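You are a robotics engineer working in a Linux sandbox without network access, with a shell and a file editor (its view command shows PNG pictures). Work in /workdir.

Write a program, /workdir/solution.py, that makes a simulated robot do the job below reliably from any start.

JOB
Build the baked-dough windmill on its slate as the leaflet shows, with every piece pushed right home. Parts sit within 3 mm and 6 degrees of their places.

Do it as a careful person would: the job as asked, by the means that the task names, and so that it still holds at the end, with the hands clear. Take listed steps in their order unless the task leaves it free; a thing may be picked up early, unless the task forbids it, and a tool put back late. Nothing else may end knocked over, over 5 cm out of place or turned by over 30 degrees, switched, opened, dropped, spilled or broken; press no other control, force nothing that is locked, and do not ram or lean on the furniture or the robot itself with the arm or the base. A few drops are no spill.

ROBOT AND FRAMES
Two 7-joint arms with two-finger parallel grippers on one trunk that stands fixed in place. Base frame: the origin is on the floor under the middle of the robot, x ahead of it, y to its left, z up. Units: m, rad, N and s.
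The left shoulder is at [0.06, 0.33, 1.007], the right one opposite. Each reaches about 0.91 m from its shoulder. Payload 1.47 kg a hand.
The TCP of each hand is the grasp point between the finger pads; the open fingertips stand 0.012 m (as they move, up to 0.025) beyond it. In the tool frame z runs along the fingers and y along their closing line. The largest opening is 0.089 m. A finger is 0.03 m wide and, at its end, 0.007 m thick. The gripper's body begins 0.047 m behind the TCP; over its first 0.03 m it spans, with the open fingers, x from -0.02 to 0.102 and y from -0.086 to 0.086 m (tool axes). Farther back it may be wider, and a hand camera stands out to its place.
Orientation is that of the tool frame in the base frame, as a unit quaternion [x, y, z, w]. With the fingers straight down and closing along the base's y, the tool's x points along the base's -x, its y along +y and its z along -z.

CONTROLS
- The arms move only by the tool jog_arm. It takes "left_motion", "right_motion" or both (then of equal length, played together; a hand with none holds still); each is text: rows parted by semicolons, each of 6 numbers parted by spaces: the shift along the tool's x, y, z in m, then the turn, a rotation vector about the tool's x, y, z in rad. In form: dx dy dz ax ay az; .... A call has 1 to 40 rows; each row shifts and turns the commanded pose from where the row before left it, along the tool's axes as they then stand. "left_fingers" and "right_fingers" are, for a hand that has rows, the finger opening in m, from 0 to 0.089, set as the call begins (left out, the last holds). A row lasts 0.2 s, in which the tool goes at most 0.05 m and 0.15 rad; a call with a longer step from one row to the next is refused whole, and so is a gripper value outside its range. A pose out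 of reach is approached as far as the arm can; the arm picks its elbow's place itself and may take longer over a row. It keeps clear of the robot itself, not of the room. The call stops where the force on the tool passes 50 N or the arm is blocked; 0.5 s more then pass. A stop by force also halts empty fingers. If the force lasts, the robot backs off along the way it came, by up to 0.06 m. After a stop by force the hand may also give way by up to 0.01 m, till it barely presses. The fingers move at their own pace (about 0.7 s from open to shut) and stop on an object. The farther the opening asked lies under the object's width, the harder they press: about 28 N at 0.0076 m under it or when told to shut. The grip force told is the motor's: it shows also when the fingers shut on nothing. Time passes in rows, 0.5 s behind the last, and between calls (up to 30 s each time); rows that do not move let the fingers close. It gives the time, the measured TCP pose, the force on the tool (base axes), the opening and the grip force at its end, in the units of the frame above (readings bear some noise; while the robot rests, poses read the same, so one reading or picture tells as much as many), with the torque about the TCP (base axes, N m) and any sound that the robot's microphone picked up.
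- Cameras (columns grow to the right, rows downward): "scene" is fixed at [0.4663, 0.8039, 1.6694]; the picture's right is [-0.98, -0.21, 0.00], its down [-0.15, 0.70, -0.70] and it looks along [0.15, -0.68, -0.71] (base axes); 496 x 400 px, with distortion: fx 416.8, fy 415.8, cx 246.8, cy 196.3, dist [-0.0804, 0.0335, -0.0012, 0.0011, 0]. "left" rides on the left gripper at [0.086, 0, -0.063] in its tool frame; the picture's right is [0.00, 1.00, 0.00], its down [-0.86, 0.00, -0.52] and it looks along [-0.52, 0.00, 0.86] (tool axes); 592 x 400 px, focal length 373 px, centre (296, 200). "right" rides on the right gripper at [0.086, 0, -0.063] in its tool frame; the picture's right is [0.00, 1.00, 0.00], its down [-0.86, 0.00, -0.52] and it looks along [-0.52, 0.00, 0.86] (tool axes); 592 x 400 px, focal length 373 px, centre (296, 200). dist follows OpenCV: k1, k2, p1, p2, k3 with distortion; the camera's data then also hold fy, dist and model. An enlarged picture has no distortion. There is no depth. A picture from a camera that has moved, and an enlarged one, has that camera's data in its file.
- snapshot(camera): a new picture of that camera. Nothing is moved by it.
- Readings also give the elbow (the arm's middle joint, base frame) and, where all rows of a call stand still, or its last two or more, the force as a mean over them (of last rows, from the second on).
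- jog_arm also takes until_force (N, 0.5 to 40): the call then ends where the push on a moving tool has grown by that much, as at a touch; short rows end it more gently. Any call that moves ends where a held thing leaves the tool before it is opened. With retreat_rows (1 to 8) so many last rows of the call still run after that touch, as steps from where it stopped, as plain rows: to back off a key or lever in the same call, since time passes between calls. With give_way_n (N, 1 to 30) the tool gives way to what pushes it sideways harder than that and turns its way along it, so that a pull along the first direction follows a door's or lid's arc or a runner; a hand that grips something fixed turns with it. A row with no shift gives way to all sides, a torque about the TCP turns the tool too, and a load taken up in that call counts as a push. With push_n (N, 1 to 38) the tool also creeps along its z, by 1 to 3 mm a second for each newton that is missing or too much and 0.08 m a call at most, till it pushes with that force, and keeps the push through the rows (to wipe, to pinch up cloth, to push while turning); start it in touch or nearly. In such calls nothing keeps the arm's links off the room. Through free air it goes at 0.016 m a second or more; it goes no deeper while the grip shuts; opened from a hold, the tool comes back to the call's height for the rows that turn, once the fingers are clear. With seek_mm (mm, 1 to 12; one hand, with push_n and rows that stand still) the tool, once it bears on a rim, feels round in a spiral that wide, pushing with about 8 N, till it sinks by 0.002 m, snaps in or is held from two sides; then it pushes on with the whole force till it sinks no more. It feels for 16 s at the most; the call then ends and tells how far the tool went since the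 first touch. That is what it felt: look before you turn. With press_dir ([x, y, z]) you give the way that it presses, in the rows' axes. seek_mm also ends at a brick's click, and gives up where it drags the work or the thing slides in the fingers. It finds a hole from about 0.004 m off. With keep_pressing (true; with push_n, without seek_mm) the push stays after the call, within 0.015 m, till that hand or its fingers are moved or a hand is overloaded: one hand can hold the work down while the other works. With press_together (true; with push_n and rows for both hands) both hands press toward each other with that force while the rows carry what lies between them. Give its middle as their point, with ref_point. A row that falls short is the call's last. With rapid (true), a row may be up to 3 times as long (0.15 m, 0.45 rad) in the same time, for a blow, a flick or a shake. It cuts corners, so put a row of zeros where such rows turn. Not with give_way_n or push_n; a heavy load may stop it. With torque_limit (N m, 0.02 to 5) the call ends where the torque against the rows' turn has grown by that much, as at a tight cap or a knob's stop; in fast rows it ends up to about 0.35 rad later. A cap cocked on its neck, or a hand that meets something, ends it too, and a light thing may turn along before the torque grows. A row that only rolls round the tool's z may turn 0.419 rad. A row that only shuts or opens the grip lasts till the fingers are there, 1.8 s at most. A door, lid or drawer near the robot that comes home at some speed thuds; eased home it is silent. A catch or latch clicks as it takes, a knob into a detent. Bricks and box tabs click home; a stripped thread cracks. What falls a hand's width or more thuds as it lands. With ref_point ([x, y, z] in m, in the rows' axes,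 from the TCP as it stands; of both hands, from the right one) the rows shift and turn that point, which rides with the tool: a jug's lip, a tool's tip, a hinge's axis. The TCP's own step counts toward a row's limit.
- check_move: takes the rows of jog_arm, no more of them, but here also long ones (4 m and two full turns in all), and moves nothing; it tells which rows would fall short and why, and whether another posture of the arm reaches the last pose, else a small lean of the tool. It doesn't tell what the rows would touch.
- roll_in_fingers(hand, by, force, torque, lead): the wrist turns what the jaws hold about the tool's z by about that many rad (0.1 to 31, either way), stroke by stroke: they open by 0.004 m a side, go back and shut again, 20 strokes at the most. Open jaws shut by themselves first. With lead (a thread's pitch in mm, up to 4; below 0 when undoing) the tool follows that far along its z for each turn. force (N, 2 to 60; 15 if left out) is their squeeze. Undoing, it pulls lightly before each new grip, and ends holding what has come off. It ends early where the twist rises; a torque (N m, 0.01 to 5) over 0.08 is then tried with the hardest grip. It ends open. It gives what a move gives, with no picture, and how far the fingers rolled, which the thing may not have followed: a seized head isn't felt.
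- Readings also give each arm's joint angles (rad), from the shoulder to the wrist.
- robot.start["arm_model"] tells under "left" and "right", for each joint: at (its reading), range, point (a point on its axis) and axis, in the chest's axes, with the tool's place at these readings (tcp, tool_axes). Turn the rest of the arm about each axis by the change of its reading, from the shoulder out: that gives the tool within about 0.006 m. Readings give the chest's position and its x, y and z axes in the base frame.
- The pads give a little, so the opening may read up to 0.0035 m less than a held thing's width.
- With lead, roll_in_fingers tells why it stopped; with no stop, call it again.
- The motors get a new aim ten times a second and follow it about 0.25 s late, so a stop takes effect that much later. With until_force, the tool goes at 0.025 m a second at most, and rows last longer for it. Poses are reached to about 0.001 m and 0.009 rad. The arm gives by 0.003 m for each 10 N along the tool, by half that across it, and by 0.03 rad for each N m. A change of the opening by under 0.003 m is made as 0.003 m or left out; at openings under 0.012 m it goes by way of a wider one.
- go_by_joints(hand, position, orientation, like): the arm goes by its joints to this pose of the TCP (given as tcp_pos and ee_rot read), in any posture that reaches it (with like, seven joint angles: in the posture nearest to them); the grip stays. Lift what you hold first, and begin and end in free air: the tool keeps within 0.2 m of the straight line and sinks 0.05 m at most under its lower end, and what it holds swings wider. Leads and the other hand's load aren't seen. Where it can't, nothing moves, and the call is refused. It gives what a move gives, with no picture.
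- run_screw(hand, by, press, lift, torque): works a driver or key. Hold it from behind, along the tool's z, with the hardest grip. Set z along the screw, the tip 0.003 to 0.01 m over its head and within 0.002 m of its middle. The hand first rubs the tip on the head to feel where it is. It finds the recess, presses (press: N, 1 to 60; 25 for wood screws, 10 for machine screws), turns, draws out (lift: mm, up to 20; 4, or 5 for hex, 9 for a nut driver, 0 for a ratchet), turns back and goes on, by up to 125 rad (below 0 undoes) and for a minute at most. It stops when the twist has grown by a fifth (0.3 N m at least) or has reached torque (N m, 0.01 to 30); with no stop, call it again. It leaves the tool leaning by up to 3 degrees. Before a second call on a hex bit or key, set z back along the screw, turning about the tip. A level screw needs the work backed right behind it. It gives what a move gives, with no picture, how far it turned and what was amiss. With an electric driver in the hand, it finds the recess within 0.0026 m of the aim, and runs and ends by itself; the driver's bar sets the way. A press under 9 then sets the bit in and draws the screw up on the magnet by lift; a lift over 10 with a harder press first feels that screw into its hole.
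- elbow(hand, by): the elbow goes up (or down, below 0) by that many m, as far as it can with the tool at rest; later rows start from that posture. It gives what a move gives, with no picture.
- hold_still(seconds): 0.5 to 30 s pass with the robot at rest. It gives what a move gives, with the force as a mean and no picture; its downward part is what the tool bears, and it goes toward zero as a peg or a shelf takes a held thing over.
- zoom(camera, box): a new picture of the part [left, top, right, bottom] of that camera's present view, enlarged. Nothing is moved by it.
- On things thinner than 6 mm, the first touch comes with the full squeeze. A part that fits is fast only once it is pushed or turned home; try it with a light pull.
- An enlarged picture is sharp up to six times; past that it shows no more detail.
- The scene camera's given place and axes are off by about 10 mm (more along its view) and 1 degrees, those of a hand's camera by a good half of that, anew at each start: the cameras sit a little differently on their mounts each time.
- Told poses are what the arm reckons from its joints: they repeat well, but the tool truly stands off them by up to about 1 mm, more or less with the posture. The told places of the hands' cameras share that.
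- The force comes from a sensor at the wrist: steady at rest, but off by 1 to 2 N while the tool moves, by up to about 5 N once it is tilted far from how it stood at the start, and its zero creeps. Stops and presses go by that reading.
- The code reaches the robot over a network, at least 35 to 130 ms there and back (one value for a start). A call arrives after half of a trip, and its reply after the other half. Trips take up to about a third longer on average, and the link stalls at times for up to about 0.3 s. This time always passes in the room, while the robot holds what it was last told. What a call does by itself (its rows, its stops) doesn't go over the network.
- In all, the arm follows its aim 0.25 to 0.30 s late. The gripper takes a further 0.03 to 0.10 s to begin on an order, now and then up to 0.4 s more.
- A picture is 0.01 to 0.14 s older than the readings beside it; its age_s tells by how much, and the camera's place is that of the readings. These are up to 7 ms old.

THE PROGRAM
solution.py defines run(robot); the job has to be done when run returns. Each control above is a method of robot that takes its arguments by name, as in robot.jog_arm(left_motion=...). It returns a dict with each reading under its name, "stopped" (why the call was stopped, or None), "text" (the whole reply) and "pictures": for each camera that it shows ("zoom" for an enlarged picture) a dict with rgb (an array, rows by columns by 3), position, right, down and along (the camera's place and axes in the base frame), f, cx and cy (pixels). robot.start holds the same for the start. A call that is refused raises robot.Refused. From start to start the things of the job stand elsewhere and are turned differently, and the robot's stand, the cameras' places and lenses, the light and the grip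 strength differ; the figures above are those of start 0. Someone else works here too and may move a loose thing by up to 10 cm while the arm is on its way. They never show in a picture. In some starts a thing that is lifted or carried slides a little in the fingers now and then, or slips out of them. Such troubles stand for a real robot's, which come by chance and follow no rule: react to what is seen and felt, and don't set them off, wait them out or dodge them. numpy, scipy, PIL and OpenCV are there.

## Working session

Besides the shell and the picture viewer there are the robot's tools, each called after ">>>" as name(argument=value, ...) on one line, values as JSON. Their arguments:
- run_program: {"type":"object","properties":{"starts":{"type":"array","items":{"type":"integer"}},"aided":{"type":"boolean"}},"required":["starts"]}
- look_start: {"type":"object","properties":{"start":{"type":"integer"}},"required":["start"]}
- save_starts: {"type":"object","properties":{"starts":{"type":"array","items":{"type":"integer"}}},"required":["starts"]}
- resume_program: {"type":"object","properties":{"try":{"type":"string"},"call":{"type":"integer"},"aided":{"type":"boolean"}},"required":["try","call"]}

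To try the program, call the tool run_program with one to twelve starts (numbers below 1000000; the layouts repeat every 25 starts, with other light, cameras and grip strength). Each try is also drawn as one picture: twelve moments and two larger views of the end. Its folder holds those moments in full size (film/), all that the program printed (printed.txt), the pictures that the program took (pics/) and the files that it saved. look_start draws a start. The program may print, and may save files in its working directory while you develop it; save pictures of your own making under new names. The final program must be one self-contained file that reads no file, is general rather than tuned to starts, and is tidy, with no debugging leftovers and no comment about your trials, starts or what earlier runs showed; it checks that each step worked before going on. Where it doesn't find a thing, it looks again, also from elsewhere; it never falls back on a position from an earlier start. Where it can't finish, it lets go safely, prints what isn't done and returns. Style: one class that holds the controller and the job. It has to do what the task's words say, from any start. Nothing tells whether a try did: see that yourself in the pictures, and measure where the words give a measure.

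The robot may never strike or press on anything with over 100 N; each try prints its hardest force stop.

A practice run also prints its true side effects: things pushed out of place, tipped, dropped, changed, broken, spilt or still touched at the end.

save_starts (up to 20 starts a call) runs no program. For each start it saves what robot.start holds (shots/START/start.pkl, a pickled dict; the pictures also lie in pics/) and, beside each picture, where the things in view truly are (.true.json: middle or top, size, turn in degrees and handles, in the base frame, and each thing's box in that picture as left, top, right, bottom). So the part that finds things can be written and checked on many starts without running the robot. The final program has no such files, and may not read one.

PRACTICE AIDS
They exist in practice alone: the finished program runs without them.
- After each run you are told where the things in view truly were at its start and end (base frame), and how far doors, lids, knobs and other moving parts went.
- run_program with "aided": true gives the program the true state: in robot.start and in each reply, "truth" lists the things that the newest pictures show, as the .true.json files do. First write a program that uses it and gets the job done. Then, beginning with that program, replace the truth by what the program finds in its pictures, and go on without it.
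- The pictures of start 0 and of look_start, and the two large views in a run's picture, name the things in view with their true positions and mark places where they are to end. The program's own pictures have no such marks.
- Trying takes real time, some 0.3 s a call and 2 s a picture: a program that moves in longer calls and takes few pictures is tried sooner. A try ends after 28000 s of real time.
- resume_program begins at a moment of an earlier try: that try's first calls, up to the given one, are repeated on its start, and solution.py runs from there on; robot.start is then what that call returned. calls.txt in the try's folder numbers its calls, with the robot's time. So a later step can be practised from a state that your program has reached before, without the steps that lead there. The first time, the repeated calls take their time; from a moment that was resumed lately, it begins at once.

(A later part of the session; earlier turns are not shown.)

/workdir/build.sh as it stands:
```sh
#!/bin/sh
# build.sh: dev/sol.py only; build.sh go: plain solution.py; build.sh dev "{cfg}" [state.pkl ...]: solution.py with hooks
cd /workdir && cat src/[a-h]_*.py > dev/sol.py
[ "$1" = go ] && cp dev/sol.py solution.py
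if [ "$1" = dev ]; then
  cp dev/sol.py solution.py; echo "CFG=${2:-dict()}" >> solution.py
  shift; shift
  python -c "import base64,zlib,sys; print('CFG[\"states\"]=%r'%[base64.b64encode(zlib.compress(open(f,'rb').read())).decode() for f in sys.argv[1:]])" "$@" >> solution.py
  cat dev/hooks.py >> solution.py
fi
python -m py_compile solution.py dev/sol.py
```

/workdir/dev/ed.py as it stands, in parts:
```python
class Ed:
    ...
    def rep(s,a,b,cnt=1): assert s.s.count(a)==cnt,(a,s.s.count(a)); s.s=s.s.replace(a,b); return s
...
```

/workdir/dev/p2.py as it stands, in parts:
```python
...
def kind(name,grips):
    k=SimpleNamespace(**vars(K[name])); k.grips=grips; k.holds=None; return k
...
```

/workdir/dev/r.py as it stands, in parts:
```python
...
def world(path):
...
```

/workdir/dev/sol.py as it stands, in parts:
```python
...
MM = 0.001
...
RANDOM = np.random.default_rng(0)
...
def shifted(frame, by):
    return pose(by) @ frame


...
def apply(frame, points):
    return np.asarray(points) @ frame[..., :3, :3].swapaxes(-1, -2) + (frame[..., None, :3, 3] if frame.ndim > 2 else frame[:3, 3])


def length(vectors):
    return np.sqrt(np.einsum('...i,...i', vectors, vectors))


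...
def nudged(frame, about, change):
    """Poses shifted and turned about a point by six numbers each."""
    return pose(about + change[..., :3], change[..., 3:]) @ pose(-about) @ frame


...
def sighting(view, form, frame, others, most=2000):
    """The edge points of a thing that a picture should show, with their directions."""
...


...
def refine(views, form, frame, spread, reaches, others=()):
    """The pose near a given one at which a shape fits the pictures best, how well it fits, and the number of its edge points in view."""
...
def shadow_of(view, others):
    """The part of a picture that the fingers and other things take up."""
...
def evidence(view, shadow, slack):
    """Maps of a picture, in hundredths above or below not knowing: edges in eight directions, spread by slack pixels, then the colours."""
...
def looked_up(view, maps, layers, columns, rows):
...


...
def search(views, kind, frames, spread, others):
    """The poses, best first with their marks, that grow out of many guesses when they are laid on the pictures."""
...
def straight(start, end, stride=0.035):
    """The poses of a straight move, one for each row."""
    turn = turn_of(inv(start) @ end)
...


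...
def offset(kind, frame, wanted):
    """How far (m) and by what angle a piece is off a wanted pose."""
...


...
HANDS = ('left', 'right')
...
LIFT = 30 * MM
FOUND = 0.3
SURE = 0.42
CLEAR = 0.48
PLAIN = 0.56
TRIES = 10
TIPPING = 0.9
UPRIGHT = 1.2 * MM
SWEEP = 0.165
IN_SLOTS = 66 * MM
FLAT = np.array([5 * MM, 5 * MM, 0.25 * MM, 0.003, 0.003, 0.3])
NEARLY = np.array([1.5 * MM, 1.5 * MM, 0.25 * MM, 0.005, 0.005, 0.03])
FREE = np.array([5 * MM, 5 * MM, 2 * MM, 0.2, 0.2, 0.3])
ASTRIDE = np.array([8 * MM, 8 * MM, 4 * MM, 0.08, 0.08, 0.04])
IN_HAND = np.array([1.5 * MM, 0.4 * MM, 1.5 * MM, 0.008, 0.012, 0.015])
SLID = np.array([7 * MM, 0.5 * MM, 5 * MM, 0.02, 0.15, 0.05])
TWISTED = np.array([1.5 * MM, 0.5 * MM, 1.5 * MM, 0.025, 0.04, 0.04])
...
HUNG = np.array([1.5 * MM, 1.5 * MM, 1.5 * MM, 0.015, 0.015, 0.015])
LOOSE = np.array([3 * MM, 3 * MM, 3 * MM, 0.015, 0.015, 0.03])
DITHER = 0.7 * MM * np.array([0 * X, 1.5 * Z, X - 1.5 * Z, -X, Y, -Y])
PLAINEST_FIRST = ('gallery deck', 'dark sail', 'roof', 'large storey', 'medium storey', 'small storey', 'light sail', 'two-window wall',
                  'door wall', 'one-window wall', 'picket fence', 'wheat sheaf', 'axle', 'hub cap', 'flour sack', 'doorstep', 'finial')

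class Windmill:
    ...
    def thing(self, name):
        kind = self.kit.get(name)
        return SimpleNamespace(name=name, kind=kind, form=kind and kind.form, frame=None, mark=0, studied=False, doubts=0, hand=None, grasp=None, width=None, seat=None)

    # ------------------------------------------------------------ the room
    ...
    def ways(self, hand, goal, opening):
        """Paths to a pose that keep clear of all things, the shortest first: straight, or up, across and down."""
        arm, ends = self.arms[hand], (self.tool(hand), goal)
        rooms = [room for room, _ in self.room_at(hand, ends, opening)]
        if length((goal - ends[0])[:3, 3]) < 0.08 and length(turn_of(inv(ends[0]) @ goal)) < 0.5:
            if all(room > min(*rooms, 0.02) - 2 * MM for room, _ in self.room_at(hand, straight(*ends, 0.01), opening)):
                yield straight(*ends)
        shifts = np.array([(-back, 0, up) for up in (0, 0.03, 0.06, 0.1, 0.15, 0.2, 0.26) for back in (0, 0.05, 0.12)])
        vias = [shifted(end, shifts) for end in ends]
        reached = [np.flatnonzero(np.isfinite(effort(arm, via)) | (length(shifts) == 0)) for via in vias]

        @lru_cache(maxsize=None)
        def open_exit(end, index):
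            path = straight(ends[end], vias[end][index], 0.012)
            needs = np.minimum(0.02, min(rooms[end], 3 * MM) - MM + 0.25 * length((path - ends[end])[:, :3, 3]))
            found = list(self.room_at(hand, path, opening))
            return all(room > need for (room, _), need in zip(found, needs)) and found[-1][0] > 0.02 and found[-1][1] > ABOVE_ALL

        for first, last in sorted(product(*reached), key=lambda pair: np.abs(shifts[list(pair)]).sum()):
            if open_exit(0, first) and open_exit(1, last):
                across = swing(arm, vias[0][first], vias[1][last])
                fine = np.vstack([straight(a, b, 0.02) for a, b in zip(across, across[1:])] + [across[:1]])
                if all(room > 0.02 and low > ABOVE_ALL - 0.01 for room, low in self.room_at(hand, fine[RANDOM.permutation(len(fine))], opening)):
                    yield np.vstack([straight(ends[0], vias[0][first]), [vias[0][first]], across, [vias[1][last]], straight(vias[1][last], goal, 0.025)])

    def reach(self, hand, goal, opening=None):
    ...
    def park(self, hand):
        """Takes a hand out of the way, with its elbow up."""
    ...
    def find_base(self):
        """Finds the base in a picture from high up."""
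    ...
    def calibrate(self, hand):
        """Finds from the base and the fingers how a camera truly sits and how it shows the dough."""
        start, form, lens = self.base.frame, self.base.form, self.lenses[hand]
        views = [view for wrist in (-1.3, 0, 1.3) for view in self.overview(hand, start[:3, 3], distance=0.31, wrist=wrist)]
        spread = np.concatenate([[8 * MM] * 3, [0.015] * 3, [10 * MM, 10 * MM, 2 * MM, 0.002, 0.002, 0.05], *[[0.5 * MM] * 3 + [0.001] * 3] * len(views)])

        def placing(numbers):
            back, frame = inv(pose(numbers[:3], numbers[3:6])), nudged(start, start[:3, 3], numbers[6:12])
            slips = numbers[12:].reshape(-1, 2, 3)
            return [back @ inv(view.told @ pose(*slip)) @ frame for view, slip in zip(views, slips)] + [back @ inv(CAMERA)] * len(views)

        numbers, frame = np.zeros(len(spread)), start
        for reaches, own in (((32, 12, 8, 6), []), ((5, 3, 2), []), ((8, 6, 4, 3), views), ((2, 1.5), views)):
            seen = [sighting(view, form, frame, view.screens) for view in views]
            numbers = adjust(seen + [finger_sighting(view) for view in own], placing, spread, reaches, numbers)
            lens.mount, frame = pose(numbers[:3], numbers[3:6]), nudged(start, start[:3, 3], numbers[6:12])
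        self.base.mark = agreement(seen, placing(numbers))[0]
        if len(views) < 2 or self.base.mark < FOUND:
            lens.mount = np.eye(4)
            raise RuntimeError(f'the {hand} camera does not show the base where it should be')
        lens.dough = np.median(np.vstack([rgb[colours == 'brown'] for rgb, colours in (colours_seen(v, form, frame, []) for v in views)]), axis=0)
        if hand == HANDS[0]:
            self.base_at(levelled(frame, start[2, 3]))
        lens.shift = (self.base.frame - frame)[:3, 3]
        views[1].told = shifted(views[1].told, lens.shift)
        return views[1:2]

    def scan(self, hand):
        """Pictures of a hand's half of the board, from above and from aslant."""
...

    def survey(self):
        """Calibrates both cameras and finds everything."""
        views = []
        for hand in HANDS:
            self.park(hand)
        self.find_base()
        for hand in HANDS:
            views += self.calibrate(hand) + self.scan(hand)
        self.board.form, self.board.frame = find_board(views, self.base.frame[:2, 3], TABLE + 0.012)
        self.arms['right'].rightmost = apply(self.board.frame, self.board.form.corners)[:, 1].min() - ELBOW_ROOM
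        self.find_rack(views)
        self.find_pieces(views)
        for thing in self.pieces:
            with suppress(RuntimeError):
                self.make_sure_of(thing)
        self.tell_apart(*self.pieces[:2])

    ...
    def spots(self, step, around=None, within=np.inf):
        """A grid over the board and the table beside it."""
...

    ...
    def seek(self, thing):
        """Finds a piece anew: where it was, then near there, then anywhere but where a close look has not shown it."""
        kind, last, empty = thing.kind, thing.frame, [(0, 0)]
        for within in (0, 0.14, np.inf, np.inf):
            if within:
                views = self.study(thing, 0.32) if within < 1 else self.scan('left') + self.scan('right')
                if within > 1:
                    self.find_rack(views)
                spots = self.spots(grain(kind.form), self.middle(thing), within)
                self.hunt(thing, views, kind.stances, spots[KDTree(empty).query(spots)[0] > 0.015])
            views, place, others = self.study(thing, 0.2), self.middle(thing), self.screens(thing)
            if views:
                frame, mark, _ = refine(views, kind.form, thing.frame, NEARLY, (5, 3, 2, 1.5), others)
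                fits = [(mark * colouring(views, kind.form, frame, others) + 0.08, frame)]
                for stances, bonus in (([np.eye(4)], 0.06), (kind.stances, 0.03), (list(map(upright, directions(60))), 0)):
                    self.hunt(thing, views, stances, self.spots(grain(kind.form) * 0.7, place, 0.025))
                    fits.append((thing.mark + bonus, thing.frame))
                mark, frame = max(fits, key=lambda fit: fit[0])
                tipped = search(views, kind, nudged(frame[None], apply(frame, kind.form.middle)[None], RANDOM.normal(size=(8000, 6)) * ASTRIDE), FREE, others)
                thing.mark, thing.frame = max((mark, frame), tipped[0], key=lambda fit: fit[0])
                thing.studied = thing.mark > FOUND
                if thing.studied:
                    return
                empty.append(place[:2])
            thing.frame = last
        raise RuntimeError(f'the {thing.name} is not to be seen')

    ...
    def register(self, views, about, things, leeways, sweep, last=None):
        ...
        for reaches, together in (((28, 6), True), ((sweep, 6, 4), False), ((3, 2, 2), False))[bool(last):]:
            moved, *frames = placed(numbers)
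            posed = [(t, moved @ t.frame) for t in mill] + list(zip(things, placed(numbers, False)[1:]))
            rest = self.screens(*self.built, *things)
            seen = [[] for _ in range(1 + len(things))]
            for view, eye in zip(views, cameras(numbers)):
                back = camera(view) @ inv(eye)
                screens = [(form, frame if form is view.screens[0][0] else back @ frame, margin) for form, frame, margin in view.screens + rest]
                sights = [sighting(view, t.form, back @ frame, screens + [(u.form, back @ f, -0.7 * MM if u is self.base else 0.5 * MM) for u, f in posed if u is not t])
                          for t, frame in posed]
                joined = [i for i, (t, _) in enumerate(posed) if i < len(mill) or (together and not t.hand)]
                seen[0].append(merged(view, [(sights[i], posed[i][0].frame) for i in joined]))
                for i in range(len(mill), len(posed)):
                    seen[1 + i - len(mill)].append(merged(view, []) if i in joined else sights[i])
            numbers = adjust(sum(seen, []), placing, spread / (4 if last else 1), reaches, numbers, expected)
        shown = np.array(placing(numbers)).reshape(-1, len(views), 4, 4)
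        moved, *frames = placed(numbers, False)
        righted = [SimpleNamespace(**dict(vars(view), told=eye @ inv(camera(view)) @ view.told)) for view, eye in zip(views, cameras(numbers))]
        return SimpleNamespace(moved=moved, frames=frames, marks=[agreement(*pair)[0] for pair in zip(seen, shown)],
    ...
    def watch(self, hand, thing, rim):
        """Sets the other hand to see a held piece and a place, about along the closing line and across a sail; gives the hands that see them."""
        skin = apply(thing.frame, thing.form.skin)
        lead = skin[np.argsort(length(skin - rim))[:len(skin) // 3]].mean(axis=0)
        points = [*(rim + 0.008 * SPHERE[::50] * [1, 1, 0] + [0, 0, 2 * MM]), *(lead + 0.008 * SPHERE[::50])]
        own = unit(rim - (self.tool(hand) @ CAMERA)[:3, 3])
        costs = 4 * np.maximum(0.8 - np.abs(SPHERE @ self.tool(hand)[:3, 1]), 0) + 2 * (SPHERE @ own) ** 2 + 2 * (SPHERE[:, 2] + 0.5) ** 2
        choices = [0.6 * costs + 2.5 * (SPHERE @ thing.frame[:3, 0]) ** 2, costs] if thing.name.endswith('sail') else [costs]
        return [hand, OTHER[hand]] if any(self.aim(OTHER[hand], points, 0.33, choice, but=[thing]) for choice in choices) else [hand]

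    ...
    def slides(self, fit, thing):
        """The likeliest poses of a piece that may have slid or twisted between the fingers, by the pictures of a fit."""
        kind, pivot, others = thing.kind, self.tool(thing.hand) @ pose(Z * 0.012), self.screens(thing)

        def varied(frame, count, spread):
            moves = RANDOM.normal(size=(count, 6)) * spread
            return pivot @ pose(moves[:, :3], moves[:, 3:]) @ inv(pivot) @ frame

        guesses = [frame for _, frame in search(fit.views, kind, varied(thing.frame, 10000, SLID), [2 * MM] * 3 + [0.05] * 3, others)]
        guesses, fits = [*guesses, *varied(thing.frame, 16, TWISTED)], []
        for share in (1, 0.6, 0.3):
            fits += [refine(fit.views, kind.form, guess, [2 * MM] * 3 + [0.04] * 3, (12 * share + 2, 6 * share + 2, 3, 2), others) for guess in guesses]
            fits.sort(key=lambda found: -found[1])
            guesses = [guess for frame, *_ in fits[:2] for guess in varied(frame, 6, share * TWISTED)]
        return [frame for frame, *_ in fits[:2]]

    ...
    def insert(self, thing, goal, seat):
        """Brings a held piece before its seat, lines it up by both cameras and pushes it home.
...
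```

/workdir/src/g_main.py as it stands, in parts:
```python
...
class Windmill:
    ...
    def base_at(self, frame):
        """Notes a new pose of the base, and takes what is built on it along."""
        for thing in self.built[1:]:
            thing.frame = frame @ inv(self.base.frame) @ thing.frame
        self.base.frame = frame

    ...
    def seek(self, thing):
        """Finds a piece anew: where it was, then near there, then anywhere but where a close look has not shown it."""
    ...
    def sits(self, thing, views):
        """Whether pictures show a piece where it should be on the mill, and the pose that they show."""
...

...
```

```bash
cd /workdir && cat src/a_geom.py | head -40; cat src/b_arm.py; sed -n 1,138p src/c_parts.py
```

```text
"""Builds the baked-dough windmill on its slate, in the order of the leaflet."""
from contextlib import suppress
from functools import lru_cache
from itertools import compress, islice, product
from types import SimpleNamespace

import cv2
import numpy as np
from scipy.spatial import ConvexHull, KDTree
from scipy.spatial.transform import Rotation

MM = 0.001
DEG = np.pi / 180
X, Y, Z = np.eye(3)
RANDOM = np.random.default_rng(0)
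cv2.setNumThreads(1)


# ---------------------------------------------------------------- poses

def pose(place=(0, 0, 0), turn=(0, 0, 0)):
    """4 x 4 poses from places and rotation vectors."""
    place, turn = np.broadcast_arrays(np.asarray(place, float), np.asarray(turn, float))
    out = np.tile(np.eye(4), (*place.shape[:-1], 1, 1))
    out[..., :3, :3] = Rotation.from_rotvec(turn.reshape(-1, 3).copy()).as_matrix().reshape(*place.shape, 3)
    out[..., :3, 3] = place
    return out


def framed(place, x, y, z):
    """A pose from its place and its three axes."""
    return pose(place, Rotation.from_matrix(np.column_stack([x, y, z])).as_rotvec())


def at_mm(x, y, z):
    return pose(np.array([x, y, z]) * MM)


def spin(axis, degrees):
    return pose(turn=np.multiply.outer(np.radians(degrees), axis))


# ---------------------------------------------------------------- arm

def arm_model(start, hand):
    told = start['arm_model'][hand]
    chest = framed(start['chest position'], *start['chest axes'])
    arm = SimpleNamespace(at=np.array(told['at']), limits=np.array(told['range']), points=apply(chest, told['point']),
                          axes=unit(np.array(told['axis']) @ chest[:3, :3].T), tool=chest @ framed(told['tcp'], *told['tool_axes']))
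    tool, points, axes = (part[0] for part in forward(arm, np.zeros((1, 7))))
    arm.at, arm.tool, arm.points, arm.axes = np.zeros(7), tool, points, axes
    arm.shoulder, arm.sense, arm.rightmost = points[1], np.sign(axes.sum(axis=1)), -0.62
    return arm


def forward(arm, angles):
    """Tool poses, joint places and joint axes for rows of joint angles."""
    frames = np.tile(np.eye(4), (len(angles), 1, 1))
    points, axes = [], []
    for point, axis, change in zip(arm.points, arm.axes, (angles - arm.at).T):
        points.append(frames[:, :3, :3] @ point + frames[:, :3, 3])
        axes.append(frames[:, :3, :3] @ axis)
        step = np.tile(np.eye(4), (len(angles), 1, 1))
        step[:, :3, :3] = Rotation.from_rotvec(change[:, None] * axis).as_matrix()
        step[:, :3, 3] = point - step[:, :3, :3] @ point
        frames = frames @ step
    return frames @ arm.tool, np.stack(points, axis=1), np.stack(axes, axis=1)


def posture(arm, tools):
    """Elbow-up joint angles for tool poses, and the room (m) that each leaves to full stretch."""
    upper, fore = arm.points[3] - arm.shoulder, arm.points[5] - arm.points[3]
    hand = arm.tool[:3, 3] - arm.points[5]
    long_upper, long_fore = np.linalg.norm(upper), np.linalg.norm(fore)
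    along = tools[:, :3, 2]
    foot = tools[:, :3, 3] - hand[2] * along - arm.shoulder
    inward = -foot
    for _ in range(12):
        wrist = foot - hand[0] * unit(inward - along * (inward * along).sum(axis=1, keepdims=True))
        far = np.linalg.norm(wrist, axis=1)
        swing = np.arctan2(wrist[:, 1], wrist[:, 0])
        span = np.clip(far, 0.1, long_upper + long_fore - 1e-6)
        bend = np.arccos((span ** 2 - long_upper ** 2 - long_fore ** 2) / (2 * long_upper * long_fore))
        lean = np.arccos(wrist[:, 2] / far) - np.arctan2(long_fore * np.sin(bend), long_upper + long_fore * np.cos(bend))
        pitch = lean + bend - np.arctan2(fore[0], fore[2])
        forearm = Rotation.from_euler('ZY', np.column_stack([swing, pitch])).as_matrix()
        inward = -forearm[:, :, 2]
    rest = forearm.swapaxes(1, 2) @ tools[:, :3, :3] @ arm.tool[:3, :3].T
    roll = np.arctan2(rest[:, 1, 2], rest[:, 0, 2])
    flex = np.arccos(np.clip(rest[:, 2, 2], -1, 1))
    twist = np.arctan2(rest[:, 2, 1], -rest[:, 2, 0])
    lean = lean - np.arctan2(upper[0], upper[2])
    angles = np.column_stack([swing, lean, 0 * lean, pitch - lean, roll, flex, twist]) * arm.sense
    return angles, long_upper + long_fore - far


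def miss(tools, goals):
    return np.concatenate([goals[:, :3, 3] - tools[:, :3, 3], turn_of(goals[:, :3, :3] @ tools[:, :3, :3].swapaxes(1, 2))], axis=1)


def follow(arm, angles, goals):
    """One least-motion step of the joints toward the goals, as the arm itself makes it."""
    tools, points, axes = forward(arm, angles)
    rates = np.concatenate([np.cross(axes, tools[:, None, :3, 3] - points), axes], axis=2)
    pull = np.linalg.solve(rates.swapaxes(1, 2) @ rates + 1e-5 * np.eye(6), miss(tools, goals)[..., None])
    return angles + (rates @ pull)[..., 0]


def at_ease(arm, angles, goals, spare=0.0):
    """Whether postures meet their goals well within the limits and clear of both arms' feet, and no farther to the right than allowed."""
    tools, points, _ = forward(arm, angles)
    error = miss(tools, goals)
    wrist, across = points[:, 5] - arm.shoulder, points[:, 5:] - arm.shoulder * [1, -1, 1]
    return ((np.linalg.norm(error[:, :3], axis=1) < 0.004) & (np.linalg.norm(error[:, 3:], axis=1) < 0.02)
            & np.all((angles > arm.limits[:, 0] + 0.12) & (angles < arm.limits[:, 1] - 0.12), axis=1)
            & (angles[:, 3] < 2.75) & (angles[:, 5] > 0.15) & (angles[:, 5] < 2.7) & (points[..., 1].min(axis=1) > arm.rightmost)
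            & (np.linalg.norm(wrist[:, :2], axis=1) > np.where(wrist[:, 2] < 0.1, 0.2, 0.14)) & (length(across[..., :2]).min(axis=1) > 0.235 + spare))


# ---------------------------------------------------------------- the kit
# Every piece is drawn as it is mounted: z points away from its seat, y to the back of the mill.

TABLE = 0.74
HOLE = 10.5
LAST_RESORT = 8
TOWER = np.array([0, 25, 0]) * MM


def tab(colour):
    return solid(np.vstack([box(30, 8, (0, -6.5)), box(27, 6, (-9, -9))]), colour)


def slot(x, y, z=0, across=False):
    wide, deep = (4.6, 15.6) if across else (15.6, 4.6)
    return block((x - wide, x + wide), (y - deep, y + deep), (z - HOLE, z))


def bore(x, y, radius, z=0, depth=HOLE):
    return turned([(radius, z - depth), (radius, z)], centre=(x, y))


def rounded(wide, deep, radius):
    arc = ring(radius, 0, 24)[:, :2]
    return arc + np.sign(arc) * (np.array([wide, deep]) / 2 - radius)


def wall(wide, patches):
    return shape([block(wide - 0.8, 7.6, (0, 51.8), 'brown'), tab('brown')] + [slab(p, 1, (-4.1, 4.1), 'dark') for p in patches])


def window(x):
    return [(x - 7, 20), (x + 7, 20), (x - 7, 36), (x + 7, 36)]


def fence():
    pickets = [slab([(x - 3.4, 0), (x + 3.4, 0), (x - 3.4, 29), (x + 3.4, 29), (x, 33.6)], 1, (-3.6, 3.6), 'gold')
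               for x in np.arange(-25, 26, 12.5)]
    return shape([block(61, 8, (0, 6), 'gold'), block(61, 5.5, (18.2, 25), 'gold'), tab('gold')] + pickets)


def peg(wide, foot, colour):
    return turned([(wide / 2, foot), (wide / 2, foot + 8.5), (wide / 2 - 1.5, foot + 11)], colour, 4)


def storey(foot, socket, wide, colour):
    return shape([turned([(foot / 2 - 0.2, 0.2), (foot / 2 - 4.1, 29.8)], colour, 8), peg(wide, 29.8, colour)],
                 [block(socket + 1.2, socket + 1.2, (0.2, 12))])


def roof():
    dome = turned([(28, 0), (28, 29.8), (20, 41), (10, 48)], 'dark', 8)
    fan = slab(ring(18, 0, 16, (62, 30))[:, :2], 0, (-6, 6), 'brown', ragged=True)
    return shape([dome, block(14, (28, 59.6), (9.2, 23), 'dark'), fan],
                 [block(23.2, 23.2, (0, 12)), block(11.2, (-28, 16), (15.5, 26.7)), bore(0, 0, 4.5, 48, 15)],
                 [np.insert(ring(half, 0, 4, (0, 21.1))[:, :2], 1, -28.8, axis=1) for half in (6.5, 8.1)])


def sail(colour):
    solids, holes = [turned([(15.8, 0.1), (15.8, 9.9)], colour, 32), block(196, 7.5, (1.8, 8.2), colour)], [block(11.2, 11.2, (0.1, 9.9))]
    for s in (-1, 1):
        solids.append(block((31 * s, 97 * s), (0, 28.8 * s), (2.8, 7.2), colour))
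        holes += [block((s * x, s * (x + 8.8)), (s * y, s * (y + 8.8)), (2.8, 7.2)) for x in 34.8 + 12.45 * np.arange(5) for y in (4.3, 16.7)]
    return shape(solids, holes)


def piece(form, folds, grips, flips=False, sunk=None, wheel=False, leans=()):
    """A kind of piece: its shape, the turns that leave it alike, where it may be held, how deep its foot goes into a hole.

    A wheel is small and held by its round rim, so only its square hole shows how it is turned.
    Leans are poses from which a piece that lay face down falls face up.
    """
    alike = spin(Z, np.arange(folds) * 360 / folds)
    if flips:
        alike = np.vstack([alike, alike @ pose(form.middle) @ spin(X, 180) @ pose(-form.middle)])
    every = stances(form, alike)
    steady = stances(form, alike, 0.17) + [stance for stance in every if folds == 24 and abs(stance[2, 2]) < 0.5]
    return SimpleNamespace(form=form, alike=alike, grips=grips, sunk=sunk, wheel=wheel, stances=every, steady=steady, leans=leans, holds=None)


def grip(axis, xs, ys, zs, cost=0.0, turns=(0,)):
    """Two opposite faces of a box that the pads may press, closing along an axis. A last resort never serves for mounting."""
    return [SimpleNamespace(axis=axis, corners=box(xs, ys, zs) * MM, cost=cost, turn=spin(Z, t)) for t in turns]


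def kit():
    door = [(-12, 2), (12, 2)] + [(12 * np.cos(a), 28 + 12 * np.sin(a)) for a in np.linspace(0, np.pi, 9)]
    base = shape([slab(rounded(236, 176, 16), 2, (-12, 0), 'brown'), block(250, 190, (-22, -12), 'slate')],
                 [slot(0, y) for y in (61, -11, -25)] + [slot(x, 25, across=True) for x in (-36, 36)]
                 + [slot(x, -70) for x in (-72, 72)] + [bore(-90, 30, 9.6), bore(90, 58, 15.6), bore(90, -2, 15.6)], spacing=3)
    step = shape([block(35.5, (-11.6, 7.6), (0, 6.6), 'gold'), block(35.5, (-3.6, 7.6), (6.6, 13.4), 'gold'), tab('gold')],
                 lines=[box(35.8, (-3.6, 7.8), (6.8, 7))[[0, 2, 6, 4]]], spacing=1.5)
    sack = shape([turned([(13, 0), (15, 3), (15, 23), (13, 26.5), (5, 33.5)], 'flour'), turned([(7.2, 33.5), (7.2, 37)], 'dark', 16),
                  turned([(5, 36), (10.5, 42.8)], 'flour', 16, ragged=True)], spacing=1.5)
    sheaf = shape([turned([(9, 0), (9, 30)], 'brown'), turned([(10.5, 30), (10.5, 33)], 'dark'), turned([(9, 33), (15, 55)], 'brown'),
                   turned([(16, 55), (19.5, 62), (20, 70), (12, 73)], 'gold', 16, ragged=True)], spacing=1.5)
    finial = shape([turned([(4, 0), (4, 14)], 'gold', 16), turned([(4, 14), (8.5, 18), (8.5, 26.5), (2, 36)], 'gold')], spacing=1)
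    deck = shape([turned([(28, -9), (31, -5), (31, 0)], 'gold', 4), turned([(59.8, 0), (59.8, 7)], 'gold', 8), peg(36, 7, 'gold')],
                 lines=[ring(r, 7.4, 8) for r in (54.5, 57.5)], spacing=2.5)
    axle = shape([turned([(3.5, -42), (4.9, -39.5), (4.9, 51.5), (3.5, 54)], 'brown', 4), block(17.6, 17.6, (0.2, 11.8), 'brown')], spacing=1.5)
    cap = shape([turned([(13, 0.2), (13, 9.8)], 'brown', 32)], [block(11.2, 11.2, (0.2, 9.8))], spacing=1)
    endwise = grip(2, 26, 6, (-9, 52), LAST_RESORT)
    wide_wall = grip(1, 78, 8, (0, 52)) + grip(0, 80, 6, (0, 52), 1.0) + endwise
    hub = (grip(1, 1, 32, (0, 10)) + grip(1, 1, 32, (0, 10), 0.3, (-60, -45, -30, -15, 15, 30, 45, 60))
           + grip(1, (66, 96), (-3.8, 28.8), (2, 8), LAST_RESORT))
    leans = at_mm(-98, 0, 0) @ spin(Y, [-45, -55]) @ at_mm(98, 0, 0)

    def storey_grips(foot, wide):
        sides = (1, 0.36 * foot, foot - 1, (1, 12))
        return grip(1, wide - 2, wide, (30, 38.5)) + grip(*sides, 1.5) + grip(*sides, LAST_RESORT, [45])

    return {
        'base': piece(base, 1, []),
        'rack': piece(shape([block(208, 199, (-14, 0), 'wood')], spacing=4), 2, []),
        'two-window wall': piece(wall(80, [window(-18), window(18)]), 2, wide_wall, sunk=0),
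        'door wall': piece(wall(80, [door]), 2, wide_wall, sunk=0),
        'one-window wall': piece(wall(63, [window(0)]), 2, grip(1, 60, 8, (0, 52)) + grip(0, 62.8, 6, (0, 52), 1.0) + endwise, sunk=0),
        'flour sack': piece(sack, 24, grip(1, 1, 30, (3, 23)) + grip(2, 10, 10, (0, 43), LAST_RESORT)),
        'doorstep': piece(step, 1, grip(0, 36, (-8, 7), (0, 12)) + grip(1, 34, (-12, 8), (0, 6), 0.3)
                          + grip(2, 27, (-2, 3), (-9, 14), 0.6), sunk=0),
        'wheat sheaf': piece(sheaf, 24, grip(1, 1, 39.5, (58, 71)) + grip(1, 1, 18, (2, 29), 0.5), sunk=HOLE),
        'picket fence': piece(fence(), 2, grip(1, 56, 7.5, (0, 29)) + grip(0, 62, 6, (0, 24), 1.0)
                              + grip(2, 26, 6, (-9, 33.6), LAST_RESORT), sunk=0),
        'gallery deck': piece(deck, 4, grip(1, 34, 36, (7, 15.5)) + grip(1, 56, 62, (-5, 0), 1.5)),
        'large storey': piece(storey(72, 36, 30, 'brown'), 4, storey_grips(72, 30)),
        'medium storey': piece(storey(64, 30, 25, 'brown'), 4, storey_grips(64, 25)),
        'small storey': piece(storey(56, 25, 22, 'brown'), 4, storey_grips(56, 22)),
        'roof': piece(roof(), 1, grip(0, 56, 23, (0, 30)) + grip(2, 18, 18, (0, 48), 2) + grip(0, 12, (50, 74), (24, 42), LAST_RESORT)),
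        'finial': piece(finial, 24, grip(1, 1, 17, (18, 27)), sunk=HOLE),
        'axle': piece(axle, 4, grip(1, 16, 18, (0, 12)) + grip(1, 9, 10, (26, 50), LAST_RESORT), flips=True),
        'dark sail': piece(sail('dark'), 2, hub, leans=leans),
        'light sail': piece(sail('gold'), 2, hub, leans=leans),
        'hub cap': piece(cap, 4, grip(1, 1, 26, (0, 10), 0, range(0, 90, 15)) + grip(2, 18, 18, (0, 10), LAST_RESORT), flips=True, wheel=True),
    }
```

```bash
cd /workdir && for n in 175 590 782 902; do sed -n "$((n-2)),$((n+1))p" dev/sol.py; echo --; done; awk 'length>140 && length<=150 {print NR": "length}' dev/sol.py | tr '\n' ' '
```

```text
    return SimpleNamespace(solids=list(solids), holes=list(holes), points=rows[:, :3], along=rows[:, 3:6], one=rows[:, 6:9],
                           other=rows[:, 9:12], sharp=rows[:, 12] > 0, skin=np.vstack(skin), normals=np.vstack(normals),
                           colours=np.array(colours), corners=corners, feet=corners[ConvexHull(corners).vertices], middle=middle, radius=length(corners - middle).max(),
                           cloud=np.vstack([rows[::2 if spacing < 3 else 1, :3], *skin, corners]), aspects=None)
--
    layers = np.rint(np.arctan2(-normals[some, 0], normals[some, 1]) * 8 / np.pi).astype(int) % 8
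    shifts = spots_within([-reach] * 2, [reach + 1] * 2, max(2, reach // 16)).reshape(-1, 2)
    marks = looked_up(view, evidence(view, shadow_of(view, []), max(2, reach / 10)), layers, *(spots[some].T[:, None] + shifts.T[..., None])).mean(axis=1)
    return shifts[np.argmax(marks - 0.06 * (length(shifts) / reach) ** 2)]
--
        nearest = [views[i] for i in np.argsort(middles[:, 2]) if in_picture(views[i], pixels(views[i], middles[i]), -10)][:5]
        reach = np.clip(0.3 * step * views[0].focal / middles[:, 2].mean(), 2.5, 8)
        frame, mark, _ = refine(nearest, form, pose(frame[:3, 3], turn_of(frame)), np.minimum(spread, [3 * MM] * 3 + [0.15] * 3), (reach, 0.7 * reach, 2, 1.5), others)
        fits.append((colouring(nearest, form, frame, others) * mark, frame))
--
                    patch = under[under[:, 1] < end - MM]
                    if len(patch) >= 6 and end - patch[:, 1].min() > 4.9 * MM:
                        cost = (grip.cost + 0.6 * np.log(max(1, 14 * MM / (end - patch[:, 1].min()))) + 0.4 * np.log(max(1, 6 * MM / length(patch.std(axis=0))))
                                + abs(patch[:, 0].mean() - side) / 0.04 + length(patch.mean(axis=0) - middle) / 0.12)
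--
291: 150 356: 142 371: 142 393: 144 426: 143 481: 148 483: 147 700: 147 706: 143 733: 146 738: 142 808: 145 884: 147 1046: 141 1094: 145 1170: 145 1217: 142 1298: 146 1308: 142 1335: 148 1382: 146 1489: 144 1499: 143 1504: 145 1519: 144 1522: 141 1527: 144 1532: 145 1552: 142 1573: 141 1635: 141 1704: 147 1895: 144 1909: 149 2005: 141 2018: 144 
```

```bash
cd /workdir && export OMP_NUM_THREADS=1 && cp dev/sol.py /tmp/before.py && python - <<'E'
import sys; sys.path.insert(0,'dev')
from ed import Ed
with Ed('src/a_geom.py') as e:
    e.rep("""feet=corners[ConvexHull(corners).vertices], middle=middle, radius=length(corners - middle).max(),
                           cloud=np.vstack([rows[::2 if spacing < 3 else 1, :3], *skin, corners]), aspects=None)""",
"""feet=corners[ConvexHull(corners).vertices],
                           middle=middle, radius=length(corners - middle).max(),
                           cloud=np.vstack([rows[::2 if spacing < 3 else 1, :3], *skin, corners]), aspects=None)""")
with Ed('src/d_sight.py') as e:
    e.rep("""    marks = looked_up(view, evidence(view, shadow_of(view, []), max(2, reach / 10)), layers, *(spots[some].T[:, None] + shifts.T[..., None])).mean(axis=1)
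""","""    maps = evidence(view, shadow_of(view, []), max(2, reach / 10))
    marks = looked_up(view, maps, layers, *(spots[some].T[:, None] + shifts.T[..., None])).mean(axis=1)
""")
with Ed('src/e_hunt.py') as e:
    e.rep("""np.minimum(spread, [3 * MM] * 3 + [0.15] * 3), (reach, 0.7 * reach, 2, 1.5), others)""",
"""np.minimum(spread, [3 * MM] * 3 + [0.15] * 3),
                                (reach, 0.7 * reach, 2, 1.5), others)""")
with Ed('src/f_plan.py') as e:
    e.rep("""(end - patch[:, 1].min()))) + 0.4 * np.log(max(1, 6 * MM / length(patch.std(axis=0))))
""","""(end - patch[:, 1].min())))
                                + 0.4 * np.log(max(1, 6 * MM / length(patch.std(axis=0))))
""")
with Ed('src/g_main.py') as e:
    e.rep("frame=None, mark=0, studied=False, doubts=0, hand=None, grasp=None, width=None, seat=None)",
          "frame=None, mark=0, studied=False, doubts=0,\n                               hand=None, grasp=None, width=None, seat=None)")
    e.rep("yield np.vstack([straight(ends[0], vias[0][first]), [vias[0][first]], across, [vias[1][last]], straight(vias[1][last], goal, 0.025)])",
          "yield np.vstack([straight(ends[0], vias[0][first]), [vias[0][first]], across,\n                                     [vias[1][last]], straight(vias[1][last], goal, 0.025)])")
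    e.rep("[10 * MM, 10 * MM, 2 * MM, 0.002, 0.002, 0.05], *[[0.5","[10 * MM, 10 * MM, 2 * MM, 0.002, 0.002, 0.05],\n                                 *[[0.5")
    e.rep("""                tipped = search(views, kind, nudged(frame[None], apply(frame, kind.form.middle)[None], RANDOM.normal(size=(8000, 6)) * ASTRIDE), FREE, others)
                thing.mark, thing.frame = max((mark, frame), tipped[0], key=lambda fit: fit[0])
""","""                tipped = nudged(frame[None], apply(frame, kind.form.middle)[None], RANDOM.normal(size=(8000, 6)) * ASTRIDE)
                thing.mark, thing.frame = max((mark, frame), search(views, kind, tipped, FREE, others)[0], key=lambda fit: fit[0])
""")
    e.rep("""                sights = [sighting(view, t.form, back @ frame, screens + [(u.form, back @ f, -0.7 * MM if u is self.base else 0.5 * MM) for u, f in posed if u is not t])
                          for t, frame in posed]
""","""                bodies = [(t.form, back @ frame, -0.7 * MM if t is self.base else 0.5 * MM) for t, frame in posed]
                sights = [sighting(view, form, frame, screens + bodies[:i] + bodies[i + 1:]) for i, (form, frame, _) in enumerate(bodies)]
""")
    e.rep("""            fits += [refine(fit.views, kind.form, guess, [2 * MM] * 3 + [0.04] * 3, (12 * share + 2, 6 * share + 2, 3, 2), others) for guess in guesses]
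""","""            reaches = (12 * share + 2, 6 * share + 2, 3, 2)
            fits += [refine(fit.views, kind.form, guess, [2 * MM] * 3 + [0.04] * 3, reaches, others) for guess in guesses]
""")
    e.rep("""        lens.shift = (self.base.frame - frame)[:3, 3]
        views[1].told = shifted(views[1].told, lens.shift)
""","""        lens.shift = lens.shift + (self.base.frame - frame)[:3, 3]
        views[1].told = shifted(views[1].told, (self.base.frame - frame)[:3, 3])
""")
    e.rep('''    def survey(self):
        """Calibrates both cameras and finds everything."""
        views = []
        for hand in HANDS:
            self.park(hand)
        self.find_base()
        for hand in HANDS:
            views += self.calibrate(hand) + self.scan(hand)
        self.board.form''','''    def first_views(self):
        """Finds the base, calibrates both cameras on it and pictures the board; starts over where that goes wrong."""
        for _ in range(3):
            try:
                for hand in HANDS:
                    self.park(hand)
                self.find_base()
                return [view for hand in HANDS for view in self.calibrate(hand) + self.scan(hand)]
            except (RuntimeError, self.robot.Refused) as trouble:
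                print(f'Trying again: {trouble}.')
        raise RuntimeError('finding the base did not work')

    def survey(self):
        """Finds everything."""
        views = self.first_views()
        self.board.form''')
    e.rep('''"""Sets the other hand to see a held piece and a place, about along the closing line and across a sail; gives the hands that see them."""''',
          '''"""Sets the other hand to see a held piece and a place, along the closing line and across a sail; gives the hands that see."""''')
    e.rep("""FOUND = 0.3
SURE = 0.42
CLEAR = 0.48
PLAIN = 0.56
TRIES = 10
TIPPING = 0.9
UPRIGHT = 1.2 * MM
SWEEP = 0.165
IN_SLOTS = 66 * MM
FLAT""","""TRIES = 10
TIPPING = 0.9  # the level push (N) at the axle that tips the tower
UPRIGHT = 1.2 * MM  # how far the top of the tower may stand aside
SWEEP = 0.165  # the radius that the base needs to turn
IN_SLOTS = 66 * MM  # the opening at which the fingers fit the slots of the side walls

# Marks (0 to 1) for how well a shape fits the pictures, from just enough to beyond doubt.
FOUND, SURE, CLEAR, PLAIN = 0.3, 0.42, 0.48, 0.56

# By how much a pose may be off in a fit: three shifts and three turns.
FLAT""")
    e.rep("""LOOSE = np.array([3 * MM, 3 * MM, 3 * MM, 0.015, 0.015, 0.03])
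DITHER""","""LOOSE = np.array([3 * MM, 3 * MM, 3 * MM, 0.015, 0.015, 0.03])

# The tries at a seat: two shifts aside, and a turn as the way that the piece's rim goes.
DITHER""")
E
./build.sh; grep -n "IN_SLOTS" src/g_main.py | head; python dev/g1.py runs/030_start236/s0210_reg.pkl runs/030_start236/s0218_reg.pkl -r; python dev/v2.py runs/030_start236/s0218_reg.pkl; python dev/g8.py runs/030_start241 2>&1 | tail -2 | cut -c1-250
```

```text
17:IN_SLOTS = 66 * MM  # the opening at which the fingers fit the slots of the side walls
1016:        base, end, turn = self.base, tip(IN_SLOTS), np.clip(self.askew(), -95, 95)
1023:        self.travel(hand, base.frame @ leaning @ BACK_OFF, IN_SLOTS)
reg2/8 mill 0.63 [-0.2 -0.2  0.5][-0.  -0.1  0.1] | doorstep 0.77 [ 0.2  0.1 -0.9][-0.1 -0.  -0.1] 
reg4/8 mill 0.72 [ 0.6 -0.1 -0.5][-0.1 -0.2 -0. ] | doorstep 0.41 [-0.9 -0.7  0.3][-3.4 -0.2 -4.3] 
('left', np.float64(2.771189826712583), False, array([0. , 0. , 0.1]), array([-0. , -0.2, -1. ]), array([ 0. ,  0.5, -0.9]))
/s0218_reg.pkl doorstep 0.42 BAD 2.4 30 1s
653 [6.3 8.6 7.  5.9 8.2 7.8 7.3 7.8 6.2 6.3] x [1.6 1.8 2.  0.8 0.3 0.3 0.2 0.1 0.1] 1s [ 0.2 -0.8]
714 [6.3 8.5 8.  6.4 8.2 7.8 7.3 7.5 6.2 6.6 5.3] x [1.6 1.8 2.1 1.  1.1 1.1 1.  0.9 1.  0.7] 1s [ 0.9 -1.2]
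```

```bash
cd /workdir && export OMP_NUM_THREADS=1 && python - <<'E'
import sys; sys.path.insert(0,'dev')
from ed import Ed
with Ed('src/g_main.py') as e:
    e.rep("""            thing.frame = frame
            raise RuntimeError(f'the {thing.name} does not sit right')""","""            thing.frame, thing.mark = frame, thing.mark if thing.mark > PLAIN else 0
            raise RuntimeError(f'the {thing.name} does not sit right')""")
E
./build.sh; cat > dev/v3.py <<'E'
from r import *
w,V,s=world(sys.argv[1]); th=w.all[s['i'][0]]; home=th.frame
for k in range(4):
    th.frame=home; good,f=w.sits(th,V); print('sits',good,np.array(offset(th.kind,f,home))*[1e3,57.3])
    th.frame=f; w.study=lambda *a:V; w.seek(th); print('seek',round(th.mark,2),np.array(offset(th.kind,th.frame,home))*[1e3,57.3])
E
python dev/v3.py runs/030_start236/s0218_reg.pkl
```

```text
sits False [ 2.4 30.4]
seek 0.64 [ 7.5 43.2]
sits False [ 6.7 43. ]
seek 0.7 [ 7.5 43.1]
sits False [ 6.7 43.1]
seek 0.7 [ 7.5 43.1]
sits False [ 6.8 43. ]
seek 0.7 [ 7.4 43. ]
```

```bash
cd /workdir && cp -r src src_031 && ./build.sh dev "dict(cut=0)"
```

```text
(no output)
```

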